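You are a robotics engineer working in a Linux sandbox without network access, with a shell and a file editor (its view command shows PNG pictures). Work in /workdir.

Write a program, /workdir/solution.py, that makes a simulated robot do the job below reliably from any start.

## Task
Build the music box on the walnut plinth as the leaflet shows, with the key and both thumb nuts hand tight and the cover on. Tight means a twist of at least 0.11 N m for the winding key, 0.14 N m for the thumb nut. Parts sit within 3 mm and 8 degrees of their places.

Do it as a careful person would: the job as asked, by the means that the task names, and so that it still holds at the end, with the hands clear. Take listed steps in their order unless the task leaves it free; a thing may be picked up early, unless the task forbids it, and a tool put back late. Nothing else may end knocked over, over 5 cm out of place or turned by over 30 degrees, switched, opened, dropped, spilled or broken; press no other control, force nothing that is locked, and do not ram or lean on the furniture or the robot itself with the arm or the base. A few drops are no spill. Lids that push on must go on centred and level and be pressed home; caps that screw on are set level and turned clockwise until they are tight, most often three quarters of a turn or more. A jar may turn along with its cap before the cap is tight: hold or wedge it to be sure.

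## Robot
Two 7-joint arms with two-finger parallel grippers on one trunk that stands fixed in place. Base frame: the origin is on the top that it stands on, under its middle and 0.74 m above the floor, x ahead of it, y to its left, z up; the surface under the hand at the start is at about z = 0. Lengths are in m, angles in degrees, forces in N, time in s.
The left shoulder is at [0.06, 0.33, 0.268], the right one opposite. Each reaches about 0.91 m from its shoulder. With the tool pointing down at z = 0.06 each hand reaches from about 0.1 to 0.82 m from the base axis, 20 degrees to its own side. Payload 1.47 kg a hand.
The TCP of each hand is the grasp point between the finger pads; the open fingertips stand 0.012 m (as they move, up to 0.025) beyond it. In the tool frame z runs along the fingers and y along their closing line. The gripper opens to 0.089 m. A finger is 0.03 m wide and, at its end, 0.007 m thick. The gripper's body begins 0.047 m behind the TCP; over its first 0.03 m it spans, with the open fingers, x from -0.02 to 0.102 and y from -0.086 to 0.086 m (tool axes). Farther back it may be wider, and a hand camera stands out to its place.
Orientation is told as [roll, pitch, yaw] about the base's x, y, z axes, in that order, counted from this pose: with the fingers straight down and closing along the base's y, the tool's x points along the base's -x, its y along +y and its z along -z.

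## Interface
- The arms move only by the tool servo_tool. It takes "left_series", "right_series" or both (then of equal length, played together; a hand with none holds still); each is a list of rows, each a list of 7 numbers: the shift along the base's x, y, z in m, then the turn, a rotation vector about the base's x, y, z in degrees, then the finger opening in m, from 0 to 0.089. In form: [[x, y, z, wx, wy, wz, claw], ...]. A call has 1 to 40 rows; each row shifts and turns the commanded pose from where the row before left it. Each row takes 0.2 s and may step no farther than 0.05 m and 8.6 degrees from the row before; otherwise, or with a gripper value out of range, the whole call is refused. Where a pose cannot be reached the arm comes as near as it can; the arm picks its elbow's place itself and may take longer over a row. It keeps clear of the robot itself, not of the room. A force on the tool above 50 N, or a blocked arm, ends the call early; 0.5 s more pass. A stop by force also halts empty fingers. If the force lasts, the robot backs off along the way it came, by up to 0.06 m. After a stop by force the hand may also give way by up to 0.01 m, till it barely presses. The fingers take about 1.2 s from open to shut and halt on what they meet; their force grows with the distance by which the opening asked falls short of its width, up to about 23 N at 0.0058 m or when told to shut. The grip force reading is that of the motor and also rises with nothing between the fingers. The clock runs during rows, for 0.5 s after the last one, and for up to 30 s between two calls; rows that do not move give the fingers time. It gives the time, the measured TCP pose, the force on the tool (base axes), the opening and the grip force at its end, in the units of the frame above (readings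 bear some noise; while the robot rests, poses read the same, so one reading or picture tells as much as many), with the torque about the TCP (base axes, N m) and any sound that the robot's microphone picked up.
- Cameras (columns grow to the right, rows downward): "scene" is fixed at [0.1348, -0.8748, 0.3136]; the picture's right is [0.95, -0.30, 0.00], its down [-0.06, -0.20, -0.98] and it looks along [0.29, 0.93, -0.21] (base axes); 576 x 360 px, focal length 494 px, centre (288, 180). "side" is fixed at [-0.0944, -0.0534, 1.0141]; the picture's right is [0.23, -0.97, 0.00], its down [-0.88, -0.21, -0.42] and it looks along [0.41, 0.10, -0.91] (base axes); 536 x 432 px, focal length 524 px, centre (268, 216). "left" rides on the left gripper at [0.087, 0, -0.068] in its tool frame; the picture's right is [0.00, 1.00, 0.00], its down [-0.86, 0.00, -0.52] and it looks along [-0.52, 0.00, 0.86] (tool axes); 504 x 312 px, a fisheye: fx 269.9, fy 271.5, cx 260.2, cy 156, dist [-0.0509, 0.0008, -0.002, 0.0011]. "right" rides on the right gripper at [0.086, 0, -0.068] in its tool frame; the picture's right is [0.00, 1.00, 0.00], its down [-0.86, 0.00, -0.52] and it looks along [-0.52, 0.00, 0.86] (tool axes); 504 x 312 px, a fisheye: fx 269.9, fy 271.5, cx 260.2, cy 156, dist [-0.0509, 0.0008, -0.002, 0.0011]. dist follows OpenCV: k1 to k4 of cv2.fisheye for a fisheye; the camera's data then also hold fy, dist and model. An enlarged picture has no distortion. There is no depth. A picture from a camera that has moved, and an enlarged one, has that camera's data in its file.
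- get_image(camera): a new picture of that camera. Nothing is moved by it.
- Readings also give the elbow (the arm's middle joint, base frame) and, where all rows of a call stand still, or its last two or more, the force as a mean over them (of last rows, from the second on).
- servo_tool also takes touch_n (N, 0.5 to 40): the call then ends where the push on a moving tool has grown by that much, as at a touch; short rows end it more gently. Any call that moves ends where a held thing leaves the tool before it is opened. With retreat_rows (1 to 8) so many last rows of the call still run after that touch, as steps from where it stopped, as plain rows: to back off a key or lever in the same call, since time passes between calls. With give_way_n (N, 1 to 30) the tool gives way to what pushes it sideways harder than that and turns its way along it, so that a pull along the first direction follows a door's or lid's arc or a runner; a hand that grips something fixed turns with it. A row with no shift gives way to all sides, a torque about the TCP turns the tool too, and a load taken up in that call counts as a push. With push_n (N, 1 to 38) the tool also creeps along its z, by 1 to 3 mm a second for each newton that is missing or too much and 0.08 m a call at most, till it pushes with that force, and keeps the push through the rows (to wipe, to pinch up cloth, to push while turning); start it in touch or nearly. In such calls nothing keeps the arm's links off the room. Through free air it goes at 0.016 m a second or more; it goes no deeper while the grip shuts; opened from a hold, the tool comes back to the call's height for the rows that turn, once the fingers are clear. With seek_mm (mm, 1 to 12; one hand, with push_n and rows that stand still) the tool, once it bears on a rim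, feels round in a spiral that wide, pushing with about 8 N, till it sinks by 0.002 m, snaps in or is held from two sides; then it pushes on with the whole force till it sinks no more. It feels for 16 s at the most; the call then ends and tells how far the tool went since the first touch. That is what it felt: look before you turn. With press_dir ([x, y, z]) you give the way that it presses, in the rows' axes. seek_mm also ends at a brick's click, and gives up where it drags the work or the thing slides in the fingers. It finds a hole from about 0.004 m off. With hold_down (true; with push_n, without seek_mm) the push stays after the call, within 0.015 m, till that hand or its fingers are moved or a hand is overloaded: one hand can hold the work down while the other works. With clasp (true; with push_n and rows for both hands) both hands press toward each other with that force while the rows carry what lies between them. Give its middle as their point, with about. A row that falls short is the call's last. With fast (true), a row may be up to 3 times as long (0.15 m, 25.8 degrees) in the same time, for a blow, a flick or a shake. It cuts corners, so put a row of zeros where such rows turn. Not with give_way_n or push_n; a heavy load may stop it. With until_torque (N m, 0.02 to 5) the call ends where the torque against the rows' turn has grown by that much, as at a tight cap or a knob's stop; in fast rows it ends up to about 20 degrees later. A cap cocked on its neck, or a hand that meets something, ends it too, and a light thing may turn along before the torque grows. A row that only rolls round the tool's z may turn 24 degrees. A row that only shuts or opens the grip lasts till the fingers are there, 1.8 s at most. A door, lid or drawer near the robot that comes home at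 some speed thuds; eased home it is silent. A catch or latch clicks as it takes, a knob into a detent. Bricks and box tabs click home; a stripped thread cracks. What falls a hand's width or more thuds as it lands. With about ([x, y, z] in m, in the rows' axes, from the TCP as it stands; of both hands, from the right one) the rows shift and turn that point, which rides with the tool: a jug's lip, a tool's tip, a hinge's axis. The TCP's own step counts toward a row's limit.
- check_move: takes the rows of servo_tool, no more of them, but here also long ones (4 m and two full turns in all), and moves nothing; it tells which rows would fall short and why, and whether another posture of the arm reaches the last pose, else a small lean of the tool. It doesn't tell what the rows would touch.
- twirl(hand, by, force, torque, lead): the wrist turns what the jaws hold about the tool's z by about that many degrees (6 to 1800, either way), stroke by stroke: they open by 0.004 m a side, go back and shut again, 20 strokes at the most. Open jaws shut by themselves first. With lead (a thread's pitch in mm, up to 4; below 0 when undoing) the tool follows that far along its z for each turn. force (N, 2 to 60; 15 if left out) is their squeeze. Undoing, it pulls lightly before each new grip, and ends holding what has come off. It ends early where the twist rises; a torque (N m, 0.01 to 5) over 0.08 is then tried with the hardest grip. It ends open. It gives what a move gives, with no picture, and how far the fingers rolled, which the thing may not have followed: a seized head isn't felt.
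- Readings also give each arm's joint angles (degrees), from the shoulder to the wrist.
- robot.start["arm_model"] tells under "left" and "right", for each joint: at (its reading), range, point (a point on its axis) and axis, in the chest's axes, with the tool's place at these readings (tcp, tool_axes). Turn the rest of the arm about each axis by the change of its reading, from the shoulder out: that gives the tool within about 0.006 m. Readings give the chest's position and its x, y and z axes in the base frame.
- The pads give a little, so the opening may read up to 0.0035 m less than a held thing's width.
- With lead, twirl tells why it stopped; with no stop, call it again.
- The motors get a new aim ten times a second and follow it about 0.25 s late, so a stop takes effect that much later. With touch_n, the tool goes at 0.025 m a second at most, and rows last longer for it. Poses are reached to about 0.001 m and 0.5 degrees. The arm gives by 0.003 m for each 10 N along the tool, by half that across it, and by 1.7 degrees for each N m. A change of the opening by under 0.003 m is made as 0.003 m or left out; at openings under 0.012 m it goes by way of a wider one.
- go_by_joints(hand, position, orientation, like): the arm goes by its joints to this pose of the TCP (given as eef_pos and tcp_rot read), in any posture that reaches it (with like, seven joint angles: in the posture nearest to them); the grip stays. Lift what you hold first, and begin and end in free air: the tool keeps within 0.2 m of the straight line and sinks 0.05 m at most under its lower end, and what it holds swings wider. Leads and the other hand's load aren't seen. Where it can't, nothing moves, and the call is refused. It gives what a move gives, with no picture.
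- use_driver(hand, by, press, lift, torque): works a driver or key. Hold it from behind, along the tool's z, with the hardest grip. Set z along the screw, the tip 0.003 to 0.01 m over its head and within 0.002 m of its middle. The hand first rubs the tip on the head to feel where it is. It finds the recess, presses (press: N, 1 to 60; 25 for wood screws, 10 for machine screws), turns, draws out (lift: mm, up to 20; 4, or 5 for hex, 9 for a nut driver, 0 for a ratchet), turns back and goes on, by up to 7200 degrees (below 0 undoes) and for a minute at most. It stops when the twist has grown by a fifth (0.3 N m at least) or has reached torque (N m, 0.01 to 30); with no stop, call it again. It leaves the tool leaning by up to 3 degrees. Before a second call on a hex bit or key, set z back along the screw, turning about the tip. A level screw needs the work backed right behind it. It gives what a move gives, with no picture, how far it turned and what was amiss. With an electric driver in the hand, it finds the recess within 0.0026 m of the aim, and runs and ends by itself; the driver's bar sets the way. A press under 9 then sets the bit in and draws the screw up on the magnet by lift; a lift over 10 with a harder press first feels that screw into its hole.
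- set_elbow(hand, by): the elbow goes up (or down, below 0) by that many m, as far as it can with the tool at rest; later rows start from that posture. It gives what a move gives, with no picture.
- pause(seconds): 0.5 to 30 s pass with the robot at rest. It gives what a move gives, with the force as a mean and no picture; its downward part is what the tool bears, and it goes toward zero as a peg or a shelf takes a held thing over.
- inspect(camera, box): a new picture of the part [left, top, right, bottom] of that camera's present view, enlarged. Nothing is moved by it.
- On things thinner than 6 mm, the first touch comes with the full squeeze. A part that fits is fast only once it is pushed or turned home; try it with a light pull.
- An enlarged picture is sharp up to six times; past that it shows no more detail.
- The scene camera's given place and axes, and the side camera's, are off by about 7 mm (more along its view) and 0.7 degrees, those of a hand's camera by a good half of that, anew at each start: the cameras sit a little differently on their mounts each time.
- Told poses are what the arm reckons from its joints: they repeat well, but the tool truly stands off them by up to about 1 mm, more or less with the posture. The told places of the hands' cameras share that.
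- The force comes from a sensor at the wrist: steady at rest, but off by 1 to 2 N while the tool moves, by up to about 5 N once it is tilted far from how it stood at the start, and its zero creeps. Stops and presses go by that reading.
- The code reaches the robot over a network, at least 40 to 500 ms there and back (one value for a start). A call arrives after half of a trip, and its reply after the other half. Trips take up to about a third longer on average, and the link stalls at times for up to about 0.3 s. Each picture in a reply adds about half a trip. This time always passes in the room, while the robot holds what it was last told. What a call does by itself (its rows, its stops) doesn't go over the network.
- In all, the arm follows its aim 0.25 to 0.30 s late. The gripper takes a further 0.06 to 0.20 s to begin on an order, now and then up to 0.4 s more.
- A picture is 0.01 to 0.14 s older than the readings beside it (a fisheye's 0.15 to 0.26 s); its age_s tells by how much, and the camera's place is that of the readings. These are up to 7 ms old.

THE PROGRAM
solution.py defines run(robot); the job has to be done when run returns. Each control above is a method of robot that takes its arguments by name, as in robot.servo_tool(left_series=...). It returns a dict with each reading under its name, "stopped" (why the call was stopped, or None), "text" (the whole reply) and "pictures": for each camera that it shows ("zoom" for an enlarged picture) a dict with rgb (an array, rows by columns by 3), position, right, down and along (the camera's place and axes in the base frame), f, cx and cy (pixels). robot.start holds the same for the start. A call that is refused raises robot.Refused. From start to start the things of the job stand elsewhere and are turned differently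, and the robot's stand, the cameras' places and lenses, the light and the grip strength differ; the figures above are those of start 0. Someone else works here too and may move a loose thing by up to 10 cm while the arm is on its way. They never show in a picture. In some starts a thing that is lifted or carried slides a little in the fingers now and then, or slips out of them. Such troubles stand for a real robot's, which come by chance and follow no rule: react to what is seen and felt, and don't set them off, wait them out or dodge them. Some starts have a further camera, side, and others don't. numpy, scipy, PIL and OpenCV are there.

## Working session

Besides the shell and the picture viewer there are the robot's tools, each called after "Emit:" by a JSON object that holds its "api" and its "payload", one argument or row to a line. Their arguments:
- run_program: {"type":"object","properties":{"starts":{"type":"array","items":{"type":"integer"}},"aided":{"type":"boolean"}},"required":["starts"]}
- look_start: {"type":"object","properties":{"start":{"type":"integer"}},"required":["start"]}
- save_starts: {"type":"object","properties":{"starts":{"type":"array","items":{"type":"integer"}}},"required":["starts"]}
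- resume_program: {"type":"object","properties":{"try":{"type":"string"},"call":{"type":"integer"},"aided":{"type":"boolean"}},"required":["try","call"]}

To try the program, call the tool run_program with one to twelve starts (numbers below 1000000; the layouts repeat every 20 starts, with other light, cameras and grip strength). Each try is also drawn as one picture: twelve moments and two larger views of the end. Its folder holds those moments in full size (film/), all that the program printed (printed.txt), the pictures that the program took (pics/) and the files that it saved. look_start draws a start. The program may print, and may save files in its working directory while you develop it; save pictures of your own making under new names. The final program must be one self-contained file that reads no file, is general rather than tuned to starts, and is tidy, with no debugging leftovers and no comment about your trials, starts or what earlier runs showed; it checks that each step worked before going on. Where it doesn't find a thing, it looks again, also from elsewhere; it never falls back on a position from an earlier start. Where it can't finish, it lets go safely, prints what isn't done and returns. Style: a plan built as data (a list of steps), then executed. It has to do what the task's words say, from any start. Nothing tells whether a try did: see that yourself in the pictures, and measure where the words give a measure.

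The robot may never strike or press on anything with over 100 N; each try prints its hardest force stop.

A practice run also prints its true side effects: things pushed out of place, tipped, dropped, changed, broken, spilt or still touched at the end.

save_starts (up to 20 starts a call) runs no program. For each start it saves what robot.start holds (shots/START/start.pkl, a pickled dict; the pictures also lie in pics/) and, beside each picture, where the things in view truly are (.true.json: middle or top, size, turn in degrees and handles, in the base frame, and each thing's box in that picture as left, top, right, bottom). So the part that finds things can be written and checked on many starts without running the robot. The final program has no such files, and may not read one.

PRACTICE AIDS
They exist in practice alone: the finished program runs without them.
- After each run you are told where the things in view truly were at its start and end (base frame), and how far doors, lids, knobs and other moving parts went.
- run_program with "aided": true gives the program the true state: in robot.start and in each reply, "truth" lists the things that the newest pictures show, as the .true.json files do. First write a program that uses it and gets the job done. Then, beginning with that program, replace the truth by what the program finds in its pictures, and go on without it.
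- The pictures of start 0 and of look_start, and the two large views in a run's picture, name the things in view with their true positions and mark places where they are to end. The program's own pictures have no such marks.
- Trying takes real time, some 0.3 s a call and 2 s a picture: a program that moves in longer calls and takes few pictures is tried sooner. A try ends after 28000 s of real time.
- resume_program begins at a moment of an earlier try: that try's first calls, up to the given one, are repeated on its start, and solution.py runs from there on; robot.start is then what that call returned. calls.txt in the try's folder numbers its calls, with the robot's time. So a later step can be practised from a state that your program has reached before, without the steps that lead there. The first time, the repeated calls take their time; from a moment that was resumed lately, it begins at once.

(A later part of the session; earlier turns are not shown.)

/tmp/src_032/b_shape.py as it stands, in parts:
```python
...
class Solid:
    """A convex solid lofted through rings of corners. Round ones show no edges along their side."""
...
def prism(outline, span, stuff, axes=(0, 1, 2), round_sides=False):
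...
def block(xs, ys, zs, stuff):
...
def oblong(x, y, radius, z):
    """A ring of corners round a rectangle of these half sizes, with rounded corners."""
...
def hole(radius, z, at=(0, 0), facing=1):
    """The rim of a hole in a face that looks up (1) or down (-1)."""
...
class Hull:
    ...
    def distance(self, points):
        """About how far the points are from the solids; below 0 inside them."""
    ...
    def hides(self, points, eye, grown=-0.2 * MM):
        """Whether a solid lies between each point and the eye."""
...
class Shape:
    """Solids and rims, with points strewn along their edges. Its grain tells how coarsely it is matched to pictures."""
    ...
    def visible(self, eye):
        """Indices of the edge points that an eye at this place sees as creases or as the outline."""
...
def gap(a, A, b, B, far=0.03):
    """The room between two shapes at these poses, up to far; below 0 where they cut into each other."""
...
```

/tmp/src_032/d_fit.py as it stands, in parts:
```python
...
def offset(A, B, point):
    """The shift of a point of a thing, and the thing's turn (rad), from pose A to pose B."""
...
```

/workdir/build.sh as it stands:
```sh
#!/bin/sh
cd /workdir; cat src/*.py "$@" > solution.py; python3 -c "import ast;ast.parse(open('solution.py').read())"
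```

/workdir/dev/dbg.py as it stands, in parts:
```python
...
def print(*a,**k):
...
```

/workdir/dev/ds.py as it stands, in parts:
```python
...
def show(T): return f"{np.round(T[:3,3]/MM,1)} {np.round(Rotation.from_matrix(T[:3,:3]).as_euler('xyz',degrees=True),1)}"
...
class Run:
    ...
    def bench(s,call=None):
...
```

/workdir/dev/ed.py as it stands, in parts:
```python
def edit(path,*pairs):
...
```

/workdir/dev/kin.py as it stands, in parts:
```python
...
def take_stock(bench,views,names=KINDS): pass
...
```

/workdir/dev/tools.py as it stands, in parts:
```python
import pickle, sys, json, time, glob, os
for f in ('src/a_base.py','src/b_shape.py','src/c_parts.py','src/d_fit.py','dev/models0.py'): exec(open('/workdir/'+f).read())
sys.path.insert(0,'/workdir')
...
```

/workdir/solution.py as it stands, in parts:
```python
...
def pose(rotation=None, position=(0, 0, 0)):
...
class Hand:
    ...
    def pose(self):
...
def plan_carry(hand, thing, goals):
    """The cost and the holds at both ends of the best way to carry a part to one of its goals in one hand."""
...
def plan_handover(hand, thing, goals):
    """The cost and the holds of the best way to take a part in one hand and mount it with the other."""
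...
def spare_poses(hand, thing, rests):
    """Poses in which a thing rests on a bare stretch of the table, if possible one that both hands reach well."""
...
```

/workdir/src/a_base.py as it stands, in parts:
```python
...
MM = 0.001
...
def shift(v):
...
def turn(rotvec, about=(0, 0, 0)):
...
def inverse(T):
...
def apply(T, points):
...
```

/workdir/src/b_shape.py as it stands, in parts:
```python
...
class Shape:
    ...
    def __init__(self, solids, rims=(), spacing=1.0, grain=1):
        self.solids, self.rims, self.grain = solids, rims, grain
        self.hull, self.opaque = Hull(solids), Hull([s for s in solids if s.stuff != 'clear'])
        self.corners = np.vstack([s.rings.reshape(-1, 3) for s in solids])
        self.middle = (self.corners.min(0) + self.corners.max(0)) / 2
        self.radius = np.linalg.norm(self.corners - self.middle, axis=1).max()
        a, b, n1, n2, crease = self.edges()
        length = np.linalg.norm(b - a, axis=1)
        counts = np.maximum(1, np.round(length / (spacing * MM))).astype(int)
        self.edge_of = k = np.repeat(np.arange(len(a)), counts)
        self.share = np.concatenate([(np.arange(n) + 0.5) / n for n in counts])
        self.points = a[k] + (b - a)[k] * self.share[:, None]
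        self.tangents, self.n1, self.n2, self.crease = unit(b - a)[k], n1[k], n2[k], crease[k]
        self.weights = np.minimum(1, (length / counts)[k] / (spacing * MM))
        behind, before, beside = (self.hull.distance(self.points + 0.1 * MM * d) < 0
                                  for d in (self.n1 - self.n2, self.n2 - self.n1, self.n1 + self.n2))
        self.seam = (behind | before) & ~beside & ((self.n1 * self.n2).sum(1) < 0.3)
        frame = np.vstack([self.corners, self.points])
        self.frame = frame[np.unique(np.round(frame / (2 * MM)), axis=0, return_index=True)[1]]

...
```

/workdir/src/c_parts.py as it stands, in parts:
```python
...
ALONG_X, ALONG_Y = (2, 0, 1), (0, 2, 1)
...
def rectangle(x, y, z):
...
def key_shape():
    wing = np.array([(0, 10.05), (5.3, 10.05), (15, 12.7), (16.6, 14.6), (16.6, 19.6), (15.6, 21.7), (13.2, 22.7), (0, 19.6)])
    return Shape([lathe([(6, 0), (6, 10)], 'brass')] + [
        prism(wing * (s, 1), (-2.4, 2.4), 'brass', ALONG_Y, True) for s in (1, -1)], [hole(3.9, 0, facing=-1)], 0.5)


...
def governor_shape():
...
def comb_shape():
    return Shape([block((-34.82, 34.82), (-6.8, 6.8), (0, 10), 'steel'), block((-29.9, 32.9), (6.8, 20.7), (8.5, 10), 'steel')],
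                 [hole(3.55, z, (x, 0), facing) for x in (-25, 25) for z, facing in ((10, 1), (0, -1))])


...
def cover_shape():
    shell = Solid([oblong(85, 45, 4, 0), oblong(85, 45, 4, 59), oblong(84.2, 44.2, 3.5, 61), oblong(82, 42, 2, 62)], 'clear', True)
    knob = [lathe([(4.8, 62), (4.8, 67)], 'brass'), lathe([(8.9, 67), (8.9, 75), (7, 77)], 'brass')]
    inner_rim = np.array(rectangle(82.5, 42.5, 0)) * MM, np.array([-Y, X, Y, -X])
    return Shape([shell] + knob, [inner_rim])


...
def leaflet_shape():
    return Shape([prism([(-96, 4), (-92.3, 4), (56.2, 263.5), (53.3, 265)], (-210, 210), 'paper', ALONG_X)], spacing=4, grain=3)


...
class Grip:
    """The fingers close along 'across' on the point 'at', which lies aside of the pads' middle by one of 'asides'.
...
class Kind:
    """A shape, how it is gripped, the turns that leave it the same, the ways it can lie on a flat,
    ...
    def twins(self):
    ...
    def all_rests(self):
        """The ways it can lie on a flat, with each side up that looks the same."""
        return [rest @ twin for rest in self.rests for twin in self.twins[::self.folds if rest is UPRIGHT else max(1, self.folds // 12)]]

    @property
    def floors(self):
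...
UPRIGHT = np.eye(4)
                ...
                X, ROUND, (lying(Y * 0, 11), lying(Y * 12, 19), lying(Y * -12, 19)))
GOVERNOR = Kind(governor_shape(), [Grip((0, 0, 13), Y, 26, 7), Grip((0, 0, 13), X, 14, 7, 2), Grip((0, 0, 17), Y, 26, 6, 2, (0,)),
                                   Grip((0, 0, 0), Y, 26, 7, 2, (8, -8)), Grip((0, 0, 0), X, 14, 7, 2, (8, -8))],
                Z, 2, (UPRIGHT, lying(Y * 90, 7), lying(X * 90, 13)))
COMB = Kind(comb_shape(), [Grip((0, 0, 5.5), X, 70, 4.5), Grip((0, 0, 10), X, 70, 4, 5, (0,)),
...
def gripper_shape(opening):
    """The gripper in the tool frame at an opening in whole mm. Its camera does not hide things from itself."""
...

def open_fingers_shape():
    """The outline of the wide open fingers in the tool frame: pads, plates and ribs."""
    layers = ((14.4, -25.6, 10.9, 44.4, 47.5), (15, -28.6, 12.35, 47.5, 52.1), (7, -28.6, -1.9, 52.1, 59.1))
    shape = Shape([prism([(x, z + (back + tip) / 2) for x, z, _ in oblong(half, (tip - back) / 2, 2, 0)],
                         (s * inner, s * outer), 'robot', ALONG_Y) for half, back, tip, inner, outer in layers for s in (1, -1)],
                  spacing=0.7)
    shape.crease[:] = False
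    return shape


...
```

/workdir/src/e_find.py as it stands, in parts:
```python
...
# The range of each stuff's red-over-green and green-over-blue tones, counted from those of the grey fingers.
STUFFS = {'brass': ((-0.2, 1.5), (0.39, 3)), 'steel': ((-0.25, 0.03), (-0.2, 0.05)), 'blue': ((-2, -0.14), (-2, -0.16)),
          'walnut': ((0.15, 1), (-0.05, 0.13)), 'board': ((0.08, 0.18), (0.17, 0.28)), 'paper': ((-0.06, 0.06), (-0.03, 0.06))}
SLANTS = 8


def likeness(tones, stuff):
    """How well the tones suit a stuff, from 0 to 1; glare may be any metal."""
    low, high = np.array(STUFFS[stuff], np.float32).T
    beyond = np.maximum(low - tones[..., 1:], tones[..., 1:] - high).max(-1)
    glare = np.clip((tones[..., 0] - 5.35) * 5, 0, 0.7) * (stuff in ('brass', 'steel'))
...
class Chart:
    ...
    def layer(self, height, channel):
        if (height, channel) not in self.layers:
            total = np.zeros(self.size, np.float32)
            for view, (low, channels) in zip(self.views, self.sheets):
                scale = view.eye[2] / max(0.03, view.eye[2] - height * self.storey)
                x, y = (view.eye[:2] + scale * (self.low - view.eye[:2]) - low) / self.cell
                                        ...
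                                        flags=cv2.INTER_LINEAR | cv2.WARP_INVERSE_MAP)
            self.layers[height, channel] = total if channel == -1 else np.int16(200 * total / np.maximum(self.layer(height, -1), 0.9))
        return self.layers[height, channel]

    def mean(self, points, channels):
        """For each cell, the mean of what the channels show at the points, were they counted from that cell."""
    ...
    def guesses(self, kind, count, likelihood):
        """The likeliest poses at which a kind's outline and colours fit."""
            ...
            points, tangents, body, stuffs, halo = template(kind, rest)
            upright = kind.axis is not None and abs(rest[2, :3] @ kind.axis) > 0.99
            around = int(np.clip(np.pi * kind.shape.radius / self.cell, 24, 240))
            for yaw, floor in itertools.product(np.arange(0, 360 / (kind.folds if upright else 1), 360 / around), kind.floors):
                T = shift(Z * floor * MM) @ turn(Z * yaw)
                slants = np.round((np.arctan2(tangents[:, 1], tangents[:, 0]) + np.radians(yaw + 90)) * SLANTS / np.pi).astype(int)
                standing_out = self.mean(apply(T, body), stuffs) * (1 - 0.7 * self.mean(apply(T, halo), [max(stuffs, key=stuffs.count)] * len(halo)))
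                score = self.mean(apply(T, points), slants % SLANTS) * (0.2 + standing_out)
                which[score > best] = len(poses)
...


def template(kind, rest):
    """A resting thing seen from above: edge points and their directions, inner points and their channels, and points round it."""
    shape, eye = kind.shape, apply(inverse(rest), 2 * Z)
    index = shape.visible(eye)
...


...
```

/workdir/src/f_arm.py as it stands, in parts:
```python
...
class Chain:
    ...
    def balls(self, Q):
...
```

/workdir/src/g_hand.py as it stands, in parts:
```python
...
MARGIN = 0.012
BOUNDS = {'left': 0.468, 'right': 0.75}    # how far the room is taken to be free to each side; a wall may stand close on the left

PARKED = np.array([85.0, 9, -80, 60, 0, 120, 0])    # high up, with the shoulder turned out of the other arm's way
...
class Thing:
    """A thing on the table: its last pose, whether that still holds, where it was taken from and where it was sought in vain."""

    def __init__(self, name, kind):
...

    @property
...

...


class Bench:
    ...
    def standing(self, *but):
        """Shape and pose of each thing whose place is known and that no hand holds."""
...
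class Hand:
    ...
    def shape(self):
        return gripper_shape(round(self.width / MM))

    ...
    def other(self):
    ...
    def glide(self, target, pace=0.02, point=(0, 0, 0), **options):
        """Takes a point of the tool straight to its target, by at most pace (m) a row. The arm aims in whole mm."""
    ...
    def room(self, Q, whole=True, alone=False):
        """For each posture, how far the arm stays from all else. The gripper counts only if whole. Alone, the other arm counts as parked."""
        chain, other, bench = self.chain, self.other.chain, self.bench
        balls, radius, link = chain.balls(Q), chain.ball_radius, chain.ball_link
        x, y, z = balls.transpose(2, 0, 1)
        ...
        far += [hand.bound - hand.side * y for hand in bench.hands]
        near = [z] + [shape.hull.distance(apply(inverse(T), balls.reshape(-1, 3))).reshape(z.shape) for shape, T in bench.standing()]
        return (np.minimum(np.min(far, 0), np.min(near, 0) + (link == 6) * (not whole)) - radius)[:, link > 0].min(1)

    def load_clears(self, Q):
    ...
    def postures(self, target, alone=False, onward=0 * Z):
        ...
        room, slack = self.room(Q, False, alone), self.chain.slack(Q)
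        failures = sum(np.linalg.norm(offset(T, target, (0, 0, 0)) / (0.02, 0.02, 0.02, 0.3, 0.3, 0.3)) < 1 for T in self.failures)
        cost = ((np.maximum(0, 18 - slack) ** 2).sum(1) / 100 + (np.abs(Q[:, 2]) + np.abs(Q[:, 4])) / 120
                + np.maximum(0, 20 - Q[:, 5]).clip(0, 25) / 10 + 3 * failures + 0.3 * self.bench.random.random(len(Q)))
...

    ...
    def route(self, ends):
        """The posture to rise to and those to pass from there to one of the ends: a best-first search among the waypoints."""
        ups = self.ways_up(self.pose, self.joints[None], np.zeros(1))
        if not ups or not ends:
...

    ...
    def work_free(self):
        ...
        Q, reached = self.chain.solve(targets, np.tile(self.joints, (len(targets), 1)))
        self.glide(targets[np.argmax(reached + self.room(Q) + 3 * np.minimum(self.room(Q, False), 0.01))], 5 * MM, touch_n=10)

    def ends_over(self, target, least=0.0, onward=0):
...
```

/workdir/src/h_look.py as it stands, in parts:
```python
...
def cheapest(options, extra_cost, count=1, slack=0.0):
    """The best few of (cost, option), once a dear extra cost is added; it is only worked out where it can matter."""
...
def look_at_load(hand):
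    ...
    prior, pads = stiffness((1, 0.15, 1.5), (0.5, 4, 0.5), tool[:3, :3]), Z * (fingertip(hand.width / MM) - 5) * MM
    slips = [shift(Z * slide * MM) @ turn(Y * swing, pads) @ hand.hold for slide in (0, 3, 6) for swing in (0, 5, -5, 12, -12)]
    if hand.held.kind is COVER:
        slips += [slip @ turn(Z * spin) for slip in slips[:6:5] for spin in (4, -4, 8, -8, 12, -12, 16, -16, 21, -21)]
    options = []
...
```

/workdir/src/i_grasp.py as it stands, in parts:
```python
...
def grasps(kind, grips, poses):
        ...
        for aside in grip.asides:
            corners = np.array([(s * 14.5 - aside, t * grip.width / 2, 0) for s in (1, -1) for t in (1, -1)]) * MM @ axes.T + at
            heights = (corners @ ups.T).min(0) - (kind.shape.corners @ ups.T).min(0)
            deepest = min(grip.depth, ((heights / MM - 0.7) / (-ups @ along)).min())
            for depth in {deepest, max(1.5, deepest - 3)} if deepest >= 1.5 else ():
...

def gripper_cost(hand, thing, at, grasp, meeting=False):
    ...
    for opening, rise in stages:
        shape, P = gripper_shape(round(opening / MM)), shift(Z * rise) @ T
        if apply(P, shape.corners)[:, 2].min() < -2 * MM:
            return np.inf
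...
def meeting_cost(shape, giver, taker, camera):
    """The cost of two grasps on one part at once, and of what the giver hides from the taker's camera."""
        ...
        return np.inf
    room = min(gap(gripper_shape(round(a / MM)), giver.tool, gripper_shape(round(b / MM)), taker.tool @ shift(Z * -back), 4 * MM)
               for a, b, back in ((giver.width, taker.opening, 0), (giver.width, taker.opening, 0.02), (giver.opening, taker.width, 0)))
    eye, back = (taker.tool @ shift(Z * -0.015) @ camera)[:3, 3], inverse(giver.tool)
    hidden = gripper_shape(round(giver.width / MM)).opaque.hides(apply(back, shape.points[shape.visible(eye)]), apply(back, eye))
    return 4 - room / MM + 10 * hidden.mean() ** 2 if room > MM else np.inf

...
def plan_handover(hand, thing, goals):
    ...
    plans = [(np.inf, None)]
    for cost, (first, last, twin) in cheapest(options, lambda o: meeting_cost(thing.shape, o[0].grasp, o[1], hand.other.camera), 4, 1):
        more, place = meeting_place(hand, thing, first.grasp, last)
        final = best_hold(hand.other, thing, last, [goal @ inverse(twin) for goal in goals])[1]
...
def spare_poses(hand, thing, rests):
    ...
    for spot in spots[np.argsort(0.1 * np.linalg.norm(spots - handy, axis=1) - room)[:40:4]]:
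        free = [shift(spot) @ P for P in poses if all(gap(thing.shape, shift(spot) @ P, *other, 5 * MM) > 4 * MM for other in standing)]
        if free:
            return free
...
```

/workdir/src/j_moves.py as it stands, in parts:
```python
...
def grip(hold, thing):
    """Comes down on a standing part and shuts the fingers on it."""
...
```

```bash
cd /workdir; cp -r src /tmp/src_before_tidy; cat > /tmp/e.py <<'EOF'
exec(open('/workdir/dev/ed.py').read())
edit('b_shape.py', '''        self.edge_of = k = np.repeat(np.arange(len(a)), counts)
        self.share = np.concatenate([(np.arange(n) + 0.5) / n for n in counts])
        self.points = a[k] + (b - a)[k] * self.share[:, None]
''', '''        k = np.repeat(np.arange(len(a)), counts)
        share = np.concatenate([(np.arange(n) + 0.5) / n for n in counts])
        self.points = a[k] + (b - a)[k] * share[:, None]
''')
edit('c_parts.py',
'''    wing = np.array([(0, 10.05), (5.3, 10.05), (15, 12.7), (16.6, 14.6), (16.6, 19.6), (15.6, 21.7), (13.2, 22.7), (0, 19.6)])
''', '''    wing = np.array([(0, 10.05), (5.3, 10.05), (15, 12.7), (16.6, 14.6),
                     (16.6, 19.6), (15.6, 21.7), (13.2, 22.7), (0, 19.6)])
''',
'''    return Shape([block((-34.82, 34.82), (-6.8, 6.8), (0, 10), 'steel'), block((-29.9, 32.9), (6.8, 20.7), (8.5, 10), 'steel')],
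                 [hole(3.55, z, (x, 0), facing) for x in (-25, 25) for z, facing in ((10, 1), (0, -1))])
''', '''    bar = block((-34.82, 34.82), (-6.8, 6.8), (0, 10), 'steel')
    teeth = block((-29.9, 32.9), (6.8, 20.7), (8.5, 10), 'steel')
    return Shape([bar, teeth], [hole(3.55, z, (x, 0), facing) for x in (-25, 25) for z, facing in ((10, 1), (0, -1))])
''',
'''    shell = Solid([oblong(85, 45, 4, 0), oblong(85, 45, 4, 59), oblong(84.2, 44.2, 3.5, 61), oblong(82, 42, 2, 62)], 'clear', True)
''', '''    rings = [oblong(85, 45, 4, 0), oblong(85, 45, 4, 59), oblong(84.2, 44.2, 3.5, 61), oblong(82, 42, 2, 62)]
''',
'''    return Shape([shell] + knob, [inner_rim])''', '''    return Shape([Solid(rings, 'clear', True)] + knob, [inner_rim])''',
'''    return Shape([prism([(-96, 4), (-92.3, 4), (56.2, 263.5), (53.3, 265)], (-210, 210), 'paper', ALONG_X)], spacing=4, grain=3)
''', '''    sheet = prism([(-96, 4), (-92.3, 4), (56.2, 263.5), (53.3, 265)], (-210, 210), 'paper', ALONG_X)
    return Shape([sheet], spacing=4, grain=3)
''',
'''        return [rest @ twin for rest in self.rests for twin in self.twins[::self.folds if rest is UPRIGHT else max(1, self.folds // 12)]]
''', '''        return [rest @ twin for rest in self.rests
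                for twin in self.twins[::self.folds if rest is UPRIGHT else max(1, self.folds // 12)]]
''',
'''GOVERNOR = Kind(governor_shape(), [Grip((0, 0, 13), Y, 26, 7), Grip((0, 0, 13), X, 14, 7, 2), Grip((0, 0, 17), Y, 26, 6, 2, (0,)),
''', '''GOVERNOR = Kind(governor_shape(), [Grip((0, 0, 13), Y, 26, 7), Grip((0, 0, 13), X, 14, 7, 2),
                                   Grip((0, 0, 17), Y, 26, 6, 2, (0,)),
''',
'''    shape = Shape([prism([(x, z + (back + tip) / 2) for x, z, _ in oblong(half, (tip - back) / 2, 2, 0)],
                         (s * inner, s * outer), 'robot', ALONG_Y) for half, back, tip, inner, outer in layers for s in (1, -1)],
                  spacing=0.7)
''', '''    shape = Shape([prism([(x, z + (back + tip) / 2) for x, z, _ in oblong(half, (tip - back) / 2, 2, 0)],
                         (s * inner, s * outer), 'robot', ALONG_Y)
                   for half, back, tip, inner, outer in layers for s in (1, -1)], spacing=0.7)
''')
edit('e_find.py',
'''STUFFS = {'brass': ((-0.2, 1.5), (0.39, 3)), 'steel': ((-0.25, 0.03), (-0.2, 0.05)), 'blue': ((-2, -0.14), (-2, -0.16)),
          'walnut': ((0.15, 1), (-0.05, 0.13)), 'board': ((0.08, 0.18), (0.17, 0.28)), 'paper': ((-0.06, 0.06), (-0.03, 0.06))}
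''', '''STUFFS = {
    'brass': ((-0.2, 1.5), (0.39, 3)),
    'steel': ((-0.25, 0.03), (-0.2, 0.05)),
    'blue': ((-2, -0.14), (-2, -0.16)),
    'walnut': ((0.15, 1), (-0.05, 0.13)),
    'board': ((0.08, 0.18), (0.17, 0.28)),
    'paper': ((-0.06, 0.06), (-0.03, 0.06)),
}
''',
'''            self.layers[height, channel] = total if channel == -1 else np.int16(200 * total / np.maximum(self.layer(height, -1), 0.9))
''', '''            if channel != -1:
                total = np.int16(200 * total / np.maximum(self.layer(height, -1), 0.9))
            self.layers[height, channel] = total
''',
'''            upright = kind.axis is not None and abs(rest[2, :3] @ kind.axis) > 0.99
            around = int(np.clip(np.pi * kind.shape.radius / self.cell, 24, 240))
            for yaw, floor in itertools.product(np.arange(0, 360 / (kind.folds if upright else 1), 360 / around), kind.floors):
                T = shift(Z * floor * MM) @ turn(Z * yaw)
                slants = np.round((np.arctan2(tangents[:, 1], tangents[:, 0]) + np.radians(yaw + 90)) * SLANTS / np.pi).astype(int)
                standing_out = self.mean(apply(T, body), stuffs) * (1 - 0.7 * self.mean(apply(T, halo), [max(stuffs, key=stuffs.count)] * len(halo)))
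''', '''            headings, chief = np.arctan2(tangents[:, 1], tangents[:, 0]), [max(stuffs, key=stuffs.count)] * len(halo)
            folds = kind.folds if kind.axis is not None and abs(rest[2, :3] @ kind.axis) > 0.99 else 1
            around = int(np.clip(np.pi * kind.shape.radius / self.cell, 24, 240))
            for yaw, floor in itertools.product(np.arange(0, 360 / folds, 360 / around), kind.floors):
                T = shift(Z * floor * MM) @ turn(Z * yaw)
                slants = np.round((headings + np.radians(yaw + 90)) * SLANTS / np.pi).astype(int)
                standing_out = self.mean(apply(T, body), stuffs) * (1 - 0.7 * self.mean(apply(T, halo), chief))
''',
'''    """A resting thing seen from above: edge points and their directions, inner points and their channels, and points round it."""
''', '''    """A resting thing from above: edge points and their directions, inner points and their channels, points round it."""
''')
edit('g_hand.py',
'''BOUNDS = {'left': 0.468, 'right': 0.75}    # how far the room is taken to be free to each side; a wall may stand close on the left
''', '''
# How far the room is taken to be free to each side; a wall may stand close on the left.
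BOUNDS = {'left': 0.468, 'right': 0.75}
''',
'''    """A thing on the table: its last pose, whether that still holds, where it was taken from and where it was sought in vain."""
''', '''    """A thing on the table: its last pose, whether that holds, where it was taken from and where it was sought in vain."""
''',
'''        """For each posture, how far the arm stays from all else. The gripper counts only if whole. Alone, the other arm counts as parked."""
''', '''        """For each posture, how far the arm stays from all else.
        The gripper counts only if whole. Alone, the other arm counts as parked."""
''',
'''        near = [z] + [shape.hull.distance(apply(inverse(T), balls.reshape(-1, 3))).reshape(z.shape) for shape, T in bench.standing()]
''', '''        near = [z] + [shape.hull.distance(apply(inverse(T), balls.reshape(-1, 3))).reshape(z.shape)
                      for shape, T in bench.standing()]
''',
'''        failures = sum(np.linalg.norm(offset(T, target, (0, 0, 0)) / (0.02, 0.02, 0.02, 0.3, 0.3, 0.3)) < 1 for T in self.failures)
''', '''        failures = sum(np.linalg.norm(offset(T, target, (0, 0, 0)) / np.repeat((0.02, 0.3), 3)) < 1 for T in self.failures)
''',
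'''        """The posture to rise to and those to pass from there to one of the ends: a best-first search among the waypoints."""
''', '''        """The posture to rise to and those to pass from there to one of the ends: a best-first search of the waypoints."""
''',
'''        self.glide(targets[np.argmax(reached + self.room(Q) + 3 * np.minimum(self.room(Q, False), 0.01))], 5 * MM, touch_n=10)
''', '''        roomiest = np.argmax(reached + self.room(Q) + 3 * np.minimum(self.room(Q, False), 0.01))
        self.glide(targets[roomiest], 5 * MM, touch_n=10)
''')
edit('h_look.py',
'''    slips = [shift(Z * slide * MM) @ turn(Y * swing, pads) @ hand.hold for slide in (0, 3, 6) for swing in (0, 5, -5, 12, -12)]
''', '''    slips = [shift(Z * slide * MM) @ turn(Y * swing, pads) @ hand.hold
             for slide in (0, 3, 6) for swing in (0, 5, -5, 12, -12)]
''')
edit('i_grasp.py',
'''            corners = np.array([(s * 14.5 - aside, t * grip.width / 2, 0) for s in (1, -1) for t in (1, -1)]) * MM @ axes.T + at
            heights = (corners @ ups.T).min(0) - (kind.shape.corners @ ups.T).min(0)
''', '''            corners = np.subtract(rectangle(14.5, grip.width / 2, 0), X * aside) * MM @ axes.T + at
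            heights = (corners @ ups.T).min(0) - (kind.shape.corners @ ups.T).min(0)
''',
'''    room = min(gap(gripper_shape(round(a / MM)), giver.tool, gripper_shape(round(b / MM)), taker.tool @ shift(Z * -back), 4 * MM)
               for a, b, back in ((giver.width, taker.opening, 0), (giver.width, taker.opening, 0.02), (giver.opening, taker.width, 0)))
    eye, back = (taker.tool @ shift(Z * -0.015) @ camera)[:3, 3], inverse(giver.tool)
    hidden = gripper_shape(round(giver.width / MM)).opaque.hides(apply(back, shape.points[shape.visible(eye)]), apply(back, eye))
''', '''    stages = ((giver.width, taker.opening, 0), (giver.width, taker.opening, 0.02), (giver.opening, taker.width, 0))
    room = min(gap(gripper_at(a), giver.tool, gripper_at(b), taker.tool @ shift(Z * -back), 4 * MM) for a, b, back in stages)
    eye, back = (taker.tool @ shift(Z * -0.015) @ camera)[:3, 3], inverse(giver.tool)
    hidden = gripper_at(giver.width).opaque.hides(apply(back, shape.points[shape.visible(eye)]), apply(back, eye))
''',
'''        shape, P = gripper_shape(round(opening / MM)), shift(Z * rise) @ T
''', '''        shape, P = gripper_at(opening), shift(Z * rise) @ T
''',
'''    for cost, (first, last, twin) in cheapest(options, lambda o: meeting_cost(thing.shape, o[0].grasp, o[1], hand.other.camera), 4, 1):
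''', '''    pairs = cheapest(options, lambda o: meeting_cost(thing.shape, o[0].grasp, o[1], hand.other.camera), 4, 1)
    for cost, (first, last, twin) in pairs:
''',
'''        free = [shift(spot) @ P for P in poses if all(gap(thing.shape, shift(spot) @ P, *other, 5 * MM) > 4 * MM for other in standing)]
''', '''        free = [T for T in shift(spot) @ poses if all(gap(thing.shape, T, *other, 5 * MM) > 4 * MM for other in standing)]
''')
edit('g_hand.py', 'return gripper_shape(round(self.width / MM))', 'return gripper_at(self.width)')
edit('c_parts.py', '''def open_fingers_shape():''', '''def gripper_at(opening):
    return gripper_shape(round(opening / MM))


def open_fingers_shape():''')
EOF
python3 /tmp/e.py; ./build.sh; awk 'length>125 {print FILENAME":"FNR": "length}' src/*.py; python3 -c "import solution; print('ok')"; sed -n 1,40p dev/kin.py; cat dev/ds.py | head -50
```

```text
ok
# kinematic stand-in: no vision, no contact
exec(open('/workdir/dev/ds.py').read())
import copy
def truth_of(s):
    out={}
    for f in glob.glob(f'/workdir/shots/{s}/pics/*.true.json'):
        for t in json.load(open(f))['things']: out[t['name'],tuple(t['centre'])]=t
    return list(out.values())
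def from_truth(bench,truth):
    truth=list(truth)
    for n,t in bench.things.items():
        x=[x for x in truth if x['name']==TRUE.get(n,n)][0]; truth.remove(x); mid=np.array({'plinth':[0,0,.03],'leaflet':[0,0,.1325]}.get(n,t.shape.middle))
        R=turn(Z*x['yaw'])
        if x['tilt']>20: R=R@(turn(X*x['tilt']) if n!='governor' else turn(Y*90) if x['centre'][2]<0.01 or 0.0135<x['centre'][2]<0.017 else turn(X*90))
        t.pose=shift(np.array(x['centre']))@R@shift(-mid); t.known=True
class Kin:
    class Refused(Exception): pass
    def __init__(s,n): s.start=pickle.load(open(f'/workdir/shots/{n}/start.pkl','rb')); s.r={k:v for k,v in s.start.items() if k!='pictures'}; s.warn=[]; s.n=0; s.via=0
    def set(s,h,q):
        T=h.chain.tools(q[None])[0]; s.r=dict(s.r); s.r[h.name+'_joint angles']=q; s.r[h.name+'_eef_pos']=T[:3,3]
        s.r[h.name+'_tcp_rot']=Rotation.from_matrix(T[:3,:3]@DOWN[:3,:3]).as_euler('xyz',degrees=True); s.r['stopped']=None
        room=h.room(q[None],False)[0]
        if room<0: s.warn.append(f'{s.step}: {h.name} room {room*1e3:.0f}')
    def servo_tool(s,left_series=None,right_series=None,**k):
        h=s.bench.hands[left_series is None]; T=h.pose; q=h.joints; s.n+=1
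        for row in left_series or right_series:
            T=shift(row[:3])@turn(row[3:6],T[:3,3])@T; (q,),ok=h.chain.solve(T,[q])
        if not ok[0]: s.warn.append(f'{s.step}: {h.name} glide falls short {np.round(q)}')
        s.set(h,q); s.r[h.name+'_grip_width']=max(row[6],s.widths.get(h.name,0)); return s.r
    def go_by_joints(s,hand,position,orientation,like): s.n+=1; s.set(s.bench.hands[hand=='right'],np.array(like)); return s.r
    def pause(s,seconds): s.r['stopped']=None; return s.r
class Dummy: pass
def _look(self,point,radius): v=Dummy(); v.camera=self.pose@self.camera; return v
Hand.look=_look
def take_stock(bench,views,names=KINDS): pass
def study(bench,thing):
    radius=thing.shape.radius+0.02; views_of(bench,thing.middle,radius,0.16+0.7*radius,FROM_ASIDE,2); return True
def track(hand,thing,radius,prior): return True
def look_at_load(hand): pass
def calibrate(hand): return True
import pickle, sys, json, time, glob, os
for f in sorted(glob.glob('/workdir/src/*.py')): exec(open(f).read())
from PIL import Image
np.set_printoptions(precision=2,suppress=True,linewidth=190)
def show(T): return f"{np.round(T[:3,3]/MM,1)} {np.round(Rotation.from_matrix(T[:3,:3]).as_euler('xyz',degrees=True),1)}"
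TRUE={'plinth':'walnut plinth','cylinder':'pinned cylinder','governor':'fan governor','comb':'steel comb','cover':'clear cover','leaflet':'music box leaflet','first thumb nut':'thumb nut','second thumb nut':'thumb nut'}
class FakeRobot:
    class Refused(Exception): pass
    def __init__(s,d): s.start=pickle.load(open(d+'/start.pkl','rb'))
class Run:
    def __init__(s,pat):
        s.dir=d=sorted(glob.glob('/workdir/runs/'+pat))[-1]; s.meta={}; pics=sorted(glob.glob(d+'/pics/*_zoom.png'),key=lambda p:int(os.path.basename(p).split('_')[0]))
        with open(d+'/views.pkl','rb') as f:
            M=[]
            while f.peek(1): M.append(pickle.load(f))
        for m,p in zip(M,pics[len(pics)-len(M):]): m['path']=p; s.meta[m['call']]=m
        if os.path.exists(d+'/sets.pkl'): s.sets=pickle.load(open(d+'/sets.pkl','rb'))
        s.tune=pickle.load(open(d+'/tune.pkl','rb')) if os.path.exists(d+'/tune.pkl') and os.environ.get('TUNED') else {}
        s.truth=M[-1]['truth']
    def cast(s,h):
        if not hasattr(s,'casts'): s.casts={}
        if h not in s.casts:
            hi=int(h=='right'); C=[c for c in sorted(s.meta) if s.meta[c]['hand']==h]; m=s.meta[C[0]]; l=s.meta[C[-1]]
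            v=View(dict(m,rgb=np.array(Image.open(m['path']).convert('RGB'))),inverse(l['hands'][hi][1])@l['camera'],np.zeros(3),[])
            s.casts[h]=np.median(sample(v.smooth(3),v.project(OPEN_FINGERS.inner_points[0][1])[0][None])[0],0)*(0,1,1)
        return s.casts[h]
    def view(s,call):
        m=s.meta[call]; v=View(dict(m,rgb=np.array(Image.open(m['path']).convert('RGB'))),m['camera']@s.tune.get(m['hand'],np.eye(4)),m['cast'] if 'cast' in m else s.cast(m['hand']),[(gripper_shape(w),T) for w,T,_,_ in m['hands']]+[(ARM_COLUMN,T) for T in ARM_PLACES]); v.call=call; return v
    def views(s,calls): return [s.view(c) for c in calls]
    def bench(s,call=None):
        b=Bench(FakeRobot(s.dir))
        if call:
            for n,v in s.meta[call]['things'].items(): t=b.things[n]; t.pose,t.known,t.mounted=v
        return b
def err(truth,t,T=None):
    T=t.pose if T is None else T
    m=apply(T,{'plinth':[0,0,.03],'leaflet':[0,0,.1325]}.get(t.name,t.shape.middle)); c=[x for x in truth if x['name']==TRUE.get(t.name,t.name)]
    if not c: return np.zeros(3),0,0
    x=min(c,key=lambda x:np.linalg.norm(m-x['centre'])); yaw=np.degrees(np.arctan2(T[1,0],T[0,0])); k=t.kind
    per=360/(k.folds if k.axis is Z else 1); dy=0 if per<20 else (yaw-x['yaw']+per/2)%per-per/2
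    return (m-x['centre'])/MM,dy,0 if k is CYLINDER else angle(T[:3,2],Z)-x['tilt']
def overlay(v,items,im=None,col=(0,255,255)):
    im=v.rgb.copy() if im is None else im
    for sh,T in items:
        i=sh.visible(apply(inverse(T),v.eye)); P=apply(T,sh.points[i]); P=P[v.unblocked(P)][::2]; uv=v.project(P)[0]
        for x,y in np.round(uv[v.inside(uv,1)]).astype(int): im[y,x]=col; im[y,x+1]=col
    return im
def sheet(ims,cols,path='/workdir/pics/t.png',scale=1):
    h=max(i.shape[0] for i in ims); w=max(i.shape[1] for i in ims); rows=-(-len(ims)//cols); S=np.zeros((rows*h,cols*w,3),np.uint8)
    for k,i in enumerate(ims): S[k//cols*h:k//cols*h+i.shape[0],k%cols*w:k%cols*w+i.shape[1]]=i if i.ndim==3 else i[...,None]
```

```bash
cd /workdir; sed -n 40,80p dev/kin.py | cut -c1-220; cat > dev/x27.py <<'EOF'
exec(open('/workdir/dev/ds.py').read())
R=Run(os.path.basename(sorted(glob.glob('/workdir/runs/046_*'))[0])); C=sorted(R.meta)
b=R.bench(C[30])
t=b.things['comb']; h=b.hands[0]
P=spare_poses(h,t,t.kind.all_rests); print(len(P),show(P[0]))
goals=[b.plinth.pose@shift(np.array((11,-21,34.8))*MM)]
print(plan_carry(h,t,goals)[0], plan_handover(h,t,goals)[0], plan_handover(b.hands[1],t,goals)[0])
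views=R.views(C[2:12]); b2=R.bench(); take_stock(b2,views)
for n,t in b2.things.items(): print(n,t.known,np.round(t.middle/MM))
EOF
OMP_NUM_THREADS=1 python3 dev/x27.py > /tmp/new.txt; mv src /tmp/src_new; cp -r /tmp/src_before_tidy src; OMP_NUM_THREADS=1 python3 dev/x27.py > /tmp/old.txt; rm -r src; mv /tmp/src_new src; cat /tmp/new.txt; diff /tmp/old.txt /tmp/new.txt && echo same; ./build.sh; grep -c DBG solution.py; wc -l solution.py
```

```text
def calibrate(hand): return True
def tune(hand,point): return True
def twirl(hand,twist): hand.glide(shift(Z*-0.007)@hand.pose); return True
def wind(hand,twist): hand.bench.robot.plans.append(hand.name[0]+str(hand.joints[:5].round().astype(int).tolist()).replace(' ','')); hand.glide(shift(Z*-0.003)@hand.pose); return True
_close_on=close_on
def close_on(hand,thing,grasp,back,prior): hand.bench.robot.widths[hand.name]=grasp.width; _close_on(hand,thing,grasp,back,prior)
_put=put
def put(hand,host,seat,entry,stop): _put(hand,host,seat,entry,stop); hand.glide(shift(Z*(stop-height_over(hand,host,seat)))@hand.pose)
_lower=lower
def lower(hand,target,touch=4.0,pace=MM): return False if pace==0.5*MM else _lower(hand,target,touch,5*MM)
_plan_fetch=plan_fetch
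def plan_fetch(bench,thing,goals):
    t0=time.time(); H=_plan_fetch(bench,thing,goals); bench.robot.plans.append(thing.name.split()[-1][:4]+':'+(''.join(f"{h.hand.name[0]}{angle(h.tool[:3,2],-Z):.0f}" for h in H[::len(H)-1]) + '*'*(len(H)>2) if H else 'N
def simulate(n,change=None):
    robot=Kin(n); robot.widths={}; robot.plans=[]; bench=robot.bench=Bench(robot); from_truth(bench,truth_of(n)); t0=time.time(); said=[]
    if change: change(bench)
    global print
    real=print; print=lambda s: said.append(s)
    try:
        for step in make_plan():
            robot.step=str(step); ok=carry_out(step,bench)
            if not ok: said.append('FAILED '+str(step)); break
    finally: print=real
    print(n,'%.0fs'%(time.time()-t0),' '.join(robot.plans),flush=True)
    for s in said+sorted(set(robot.warn)): print('    ',s,flush=True)
    return bench
if __name__=='__main__':
    for n in map(int,sys.argv[1:]): simulate(n)
36 [420.   -6.9   0. ] [0. 0. 0.]
10.87895306394473 inf inf
leaflet True [574.   1. 135.]
plinth True [300. -70.  31.]
bedplate True [345. 175.  32.]
cover True [ 406. -320.   45.]
comb True [ 323. -379.   19.]
cylinder True [ 338. -187.    9.]
spring barrel True [223. 215.  17.]
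first thumb nut True [ 259. -361.   15.]
second thumb nut True [ 246. -229.   15.]
winding key True [332.  67.  14.]
governor True [265. 289.  16.]
cover board True [ 344. -321.   15.]
movement board True [308. 160.   8.]
same
0
2168 solution.py
```

Emit:
{"api": "run_program", "payload": {
  "starts": [400,401,402,403,404,405],
  "aided": false
}}

```text
start 400: the program ran to its end; ended at 1733 s after 754 calls; force stops 0; side effects: none; picture: runs/047_start400/film.png
truly, at the start (base frame, m): walnut plinth middle [0.321, -0.014, 0.03], turned -104.0 degrees; bedplate middle [0.404, 0.207, 0.025], turned 14.0 degrees; spring barrel middle [0.218, 0.292, 0.013], turned 134.0 degrees; pinned cylinder middle [0.323, -0.225, 0.024], turned -90.0 degrees; fan governor middle [0.21, 0.359, 0.017], turned 83.0 degrees; steel comb middle [0.324, -0.328, 0.021], turned -90.0 degrees; clear cover middle [0.417, -0.278, 0.047], turned 89.0 degrees; winding key middle [0.25, 0.158, 0.013], turned -56.0 degrees; thumb nut middle [0.277, -0.226, 0.017], turned 29.0 degrees; thumb nut middle [0.26, -0.31, 0.017], turned -90.0 degrees; music box leaflet middle [0.608, -0.069, 0.133], turned -88.0 degrees; cover board middle [0.345, -0.27, 0.016], turned -90.0 degrees; movement board middle [0.325, 0.22, 0.009], turned -90.0 degrees; pen pot middle [0.65, 0.48, 0.049], turned -70.0 degrees
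truly, at the end (base frame, m): walnut plinth middle [0.32, -0.014, 0.03], turned -104.0 degrees; bedplate middle [0.321, -0.014, 0.039], turned -105.0 degrees; spring barrel middle [0.343, 0.035, 0.038], turned -135.0 degrees; pinned cylinder middle [0.33, -0.028, 0.046], turned -105.0 degrees; fan governor middle [0.311, -0.08, 0.047], turned -105.0 degrees; steel comb middle [0.305, -0.021, 0.04], turned -104.0 degrees; clear cover middle [0.321, -0.014, 0.057], turned -104.0 degrees; winding key middle [0.343, 0.036, 0.057], turned -116.0 degrees; thumb nut middle [0.303, 0.004, 0.054], turned 23.0 degrees; thumb nut middle [0.291, -0.044, 0.054], turned 4.0 degrees
The music box is built.

start 401: the program ran to its end; ended at 1666 s after 803 calls; force stops 0; side effects: none; picture: runs/047_start401/film.png
truly, at the start (base frame, m): walnut plinth middle [0.327, -0.017, 0.03], turned -85.0 degrees; bedplate middle [0.401, 0.222, 0.032], turned -108.0 degrees; spring barrel middle [0.201, 0.302, 0.008], turned -165.0 degrees; pinned cylinder middle [0.288, -0.214, 0.019], turned 27.0 degrees; fan governor middle [0.286, 0.302, 0.025], turned -127.0 degrees; steel comb middle [0.328, -0.31, 0.021], turned -86.0 degrees; clear cover middle [0.407, -0.247, 0.047], turned -86.0 degrees; winding key middle [0.311, 0.158, 0.013], turned 10.0 degrees; thumb nut middle [0.227, -0.158, 0.017], turned -93.0 degrees; thumb nut middle [0.281, -0.3, 0.017], turned -32.0 degrees; music box leaflet middle [0.596, -0.073, 0.133], turned -85.0 degrees; cover board middle [0.345, -0.251, 0.016], turned -86.0 degrees; movement board middle [0.331, 0.237, 0.009], turned -90.0 degrees
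truly, at the end (base frame, m): walnut plinth middle [0.327, -0.018, 0.03], turned -85.0 degrees; bedplate middle [0.327, -0.018, 0.039], turned -86.0 degrees; spring barrel middle [0.332, 0.036, 0.038], turned 134.0 degrees; pinned cylinder middle [0.34, -0.027, 0.046], turned -87.0 degrees; fan governor middle [0.339, -0.084, 0.047], turned 95.0 degrees; steel comb middle [0.315, -0.03, 0.04], turned -85.0 degrees; clear cover middle [0.328, -0.017, 0.057], turned 95.0 degrees; winding key middle [0.332, 0.036, 0.057], turned -155.0 degrees; thumb nut middle [0.305, -0.006, 0.054], turned 25.0 degrees; thumb nut middle [0.309, -0.055, 0.054], turned 131.0 degrees
While mounting the winding key: the winding key is not where it was.
While mounting the cylinder: the cylinder slipped out of the fingers.
The music box is built.

start 402: the program ran to its end; ended at 1672 s after 792 calls; force stops 0; side effects: none; picture: runs/047_start402/film.png
truly, at the start (base frame, m): walnut plinth middle [0.258, -0.053, 0.03], turned -88.0 degrees; bedplate middle [0.324, 0.141, 0.032], turned -105.0 degrees; spring barrel middle [0.198, 0.303, 0.008], turned 8.0 degrees; pinned cylinder middle [0.234, -0.226, 0.019], turned 154.0 degrees; fan governor middle [0.099, 0.175, 0.017], turned 24.0 degrees; steel comb middle [0.276, -0.391, 0.021], turned -93.0 degrees; clear cover middle [0.362, -0.338, 0.047], turned -93.0 degrees; winding key middle [0.243, 0.085, 0.013], turned 97.0 degrees; thumb nut middle [0.353, -0.187, 0.009], turned -146.0 degrees; thumb nut middle [0.213, -0.37, 0.017], turned -93.0 degrees; music box leaflet middle [0.539, -0.037, 0.133], turned -91.0 degrees; cover board middle [0.3, -0.335, 0.016], turned -93.0 degrees; movement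 board middle [0.275, 0.17, 0.009], turned -90.0 degrees
truly, at the end (base frame, m): walnut plinth middle [0.257, -0.053, 0.03], turned -88.0 degrees; bedplate middle [0.257, -0.053, 0.039], turned -89.0 degrees; spring barrel middle [0.264, 0.001, 0.038], turned -3.0 degrees; pinned cylinder middle [0.27, -0.064, 0.046], turned -89.0 degrees; fan governor middle [0.267, -0.119, 0.047], turned 91.0 degrees; steel comb middle [0.244, -0.064, 0.04], turned -88.0 degrees; clear cover middle [0.258, -0.054, 0.057], turned 92.0 degrees; winding key middle [0.264, 0.001, 0.057], turned 98.0 degrees; thumb nut middle [0.238, -0.09, 0.054], turned 161.0 degrees; thumb nut middle [0.236, -0.04, 0.054], turned 72.0 degrees
The music box is built.

start 403: the program ran to its end; ended at 1776 s after 798 calls; force stops 0; side effects: none; picture: runs/047_start403/film.png
truly, at the start (base frame, m): walnut plinth middle [0.201, -0.119, 0.03], turned -98.0 degrees; bedplate middle [0.271, 0.087, 0.032], turned 113.0 degrees; spring barrel middle [0.189, 0.234, 0.012], turned -68.0 degrees; pinned cylinder middle [0.224, -0.3, 0.019], turned 107.0 degrees; fan governor middle [0.04, 0.098, 0.017], turned 75.0 degrees; steel comb middle [0.229, -0.432, 0.021], turned -95.0 degrees; clear cover middle [0.375, -0.463, 0.044], turned 17.0 degrees; winding key middle [0.177, 0.054, 0.019], turned -90.0 degrees; thumb nut middle [0.279, -0.318, 0.017], turned -67.0 degrees; thumb nut middle [0.18, -0.405, 0.017], turned -40.0 degrees; music box leaflet middle [0.505, -0.146, 0.133], turned -90.0 degrees; movement board middle [0.225, 0.12, 0.009], turned -90.0 degrees
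truly, at the end (base frame, m): walnut plinth middle [0.2, -0.12, 0.03], turned -98.0 degrees; bedplate middle [0.2, -0.12, 0.039], turned -99.0 degrees; spring barrel middle [0.216, -0.067, 0.038], turned 82.0 degrees; pinned cylinder middle [0.21, -0.133, 0.046], turned -98.0 degrees; fan governor middle [0.198, -0.186, 0.047], turned 81.0 degrees; steel comb middle [0.184, -0.129, 0.04], turned -98.0 degrees; clear cover middle [0.201, -0.119, 0.057], turned 82.0 degrees; winding key middle [0.216, -0.067, 0.057], turned -123.0 degrees; thumb nut middle [0.174, -0.152, 0.054], turned -76.0 degrees; thumb nut middle [0.181, -0.103, 0.054], turned -1.0 degrees
While mounting the bedplate: the bedplate slipped out of the fingers.
While mounting the governor: the governor is not where it was.
The music box is built.

start 404: the program ran to its end; ended at 1673 s after 770 calls; force stops 0; side effects: none; picture: runs/047_start404/film.png
truly, at the start (base frame, m): walnut plinth middle [0.327, -0.033, 0.03], turned -93.0 degrees; bedplate middle [0.373, 0.22, 0.032], turned -90.0 degrees; spring barrel middle [0.246, 0.335, 0.012], turned 91.0 degrees; pinned cylinder middle [0.323, -0.225, 0.024], turned -90.0 degrees; fan governor middle [0.189, 0.236, 0.017], turned 85.0 degrees; steel comb middle [0.324, -0.328, 0.021], turned -90.0 degrees; clear cover middle [0.469, -0.329, 0.046], turned -26.0 degrees; winding key middle [0.295, 0.104, 0.005], turned -32.0 degrees; thumb nut middle [0.392, -0.202, 0.017], turned -155.0 degrees; thumb nut middle [0.26, -0.31, 0.017], turned -90.0 degrees; music box leaflet middle [0.587, 0.108, 0.133], turned -86.0 degrees; cover board middle [0.345, -0.27, 0.016], turned -90.0 degrees; movement board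 middle [0.325, 0.22, 0.009], turned -90.0 degrees; pen pot middle [0.65, 0.48, 0.049], turned -70.0 degrees
truly, at the end (base frame, m): walnut plinth middle [0.327, -0.033, 0.03], turned -93.0 degrees; bedplate middle [0.327, -0.033, 0.039], turned -94.0 degrees; spring barrel middle [0.339, 0.02, 0.038], turned 42.0 degrees; pinned cylinder middle [0.339, -0.045, 0.046], turned -94.0 degrees; fan governor middle [0.331, -0.1, 0.047], turned 89.0 degrees; steel comb middle [0.313, -0.044, 0.04], turned -93.0 degrees; clear cover middle [0.327, -0.033, 0.057], turned 87.0 degrees; winding key middle [0.339, 0.02, 0.057], turned -33.0 degrees; thumb nut middle [0.304, -0.068, 0.054], turned -134.0 degrees; thumb nut middle [0.307, -0.019, 0.054], turned -122.0 degrees
The music box is built.

start 405: the program ran to its end; ended at 1706 s after 791 calls; force stops 0; side effects: none; picture: runs/047_start405/film.png
truly, at the start (base frame, m): walnut plinth middle [0.302, -0.113, 0.03], turned -110.0 degrees; bedplate middle [0.382, 0.136, 0.032], turned -82.0 degrees; spring barrel middle [0.298, 0.175, 0.016], turned 49.0 degrees; pinned cylinder middle [0.28, -0.275, 0.019], turned 18.0 degrees; fan governor middle [0.168, 0.247, 0.017], turned -101.0 degrees; steel comb middle [0.324, -0.428, 0.021], turned -90.0 degrees; clear cover middle [0.407, -0.371, 0.047], turned -90.0 degrees; winding key middle [0.261, 0.064, 0.013], turned 67.0 degrees; thumb nut middle [0.268, -0.364, 0.017], turned -54.0 degrees; thumb nut middle [0.281, -0.423, 0.017], turned 116.0 degrees; music box leaflet middle [0.601, -0.077, 0.133], turned -93.0 degrees; movement board middle [0.335, 0.129, 0.009], turned -82.0 degrees; pen pot middle [0.65, 0.38, 0.049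], turned -70.0 degrees
truly, at the end (base frame, m): walnut plinth middle [0.302, -0.114, 0.03], turned -109.0 degrees; bedplate middle [0.302, -0.114, 0.039], turned -110.0 degrees; spring barrel middle [0.328, -0.066, 0.038], turned -173.0 degrees; pinned cylinder middle [0.309, -0.128, 0.046], turned -111.0 degrees; fan governor middle [0.286, -0.179, 0.047], turned 70.0 degrees; steel comb middle [0.285, -0.119, 0.04], turned -109.0 degrees; clear cover middle [0.302, -0.113, 0.057], turned -109.0 degrees; winding key middle [0.328, -0.066, 0.057], turned 165.0 degrees; thumb nut middle [0.286, -0.093, 0.054], turned -135.0 degrees; thumb nut middle [0.27, -0.141, 0.054], turned 108.0 degrees
While mounting the spring barrel: the spring barrel is not where it was.
The music box is built.
```

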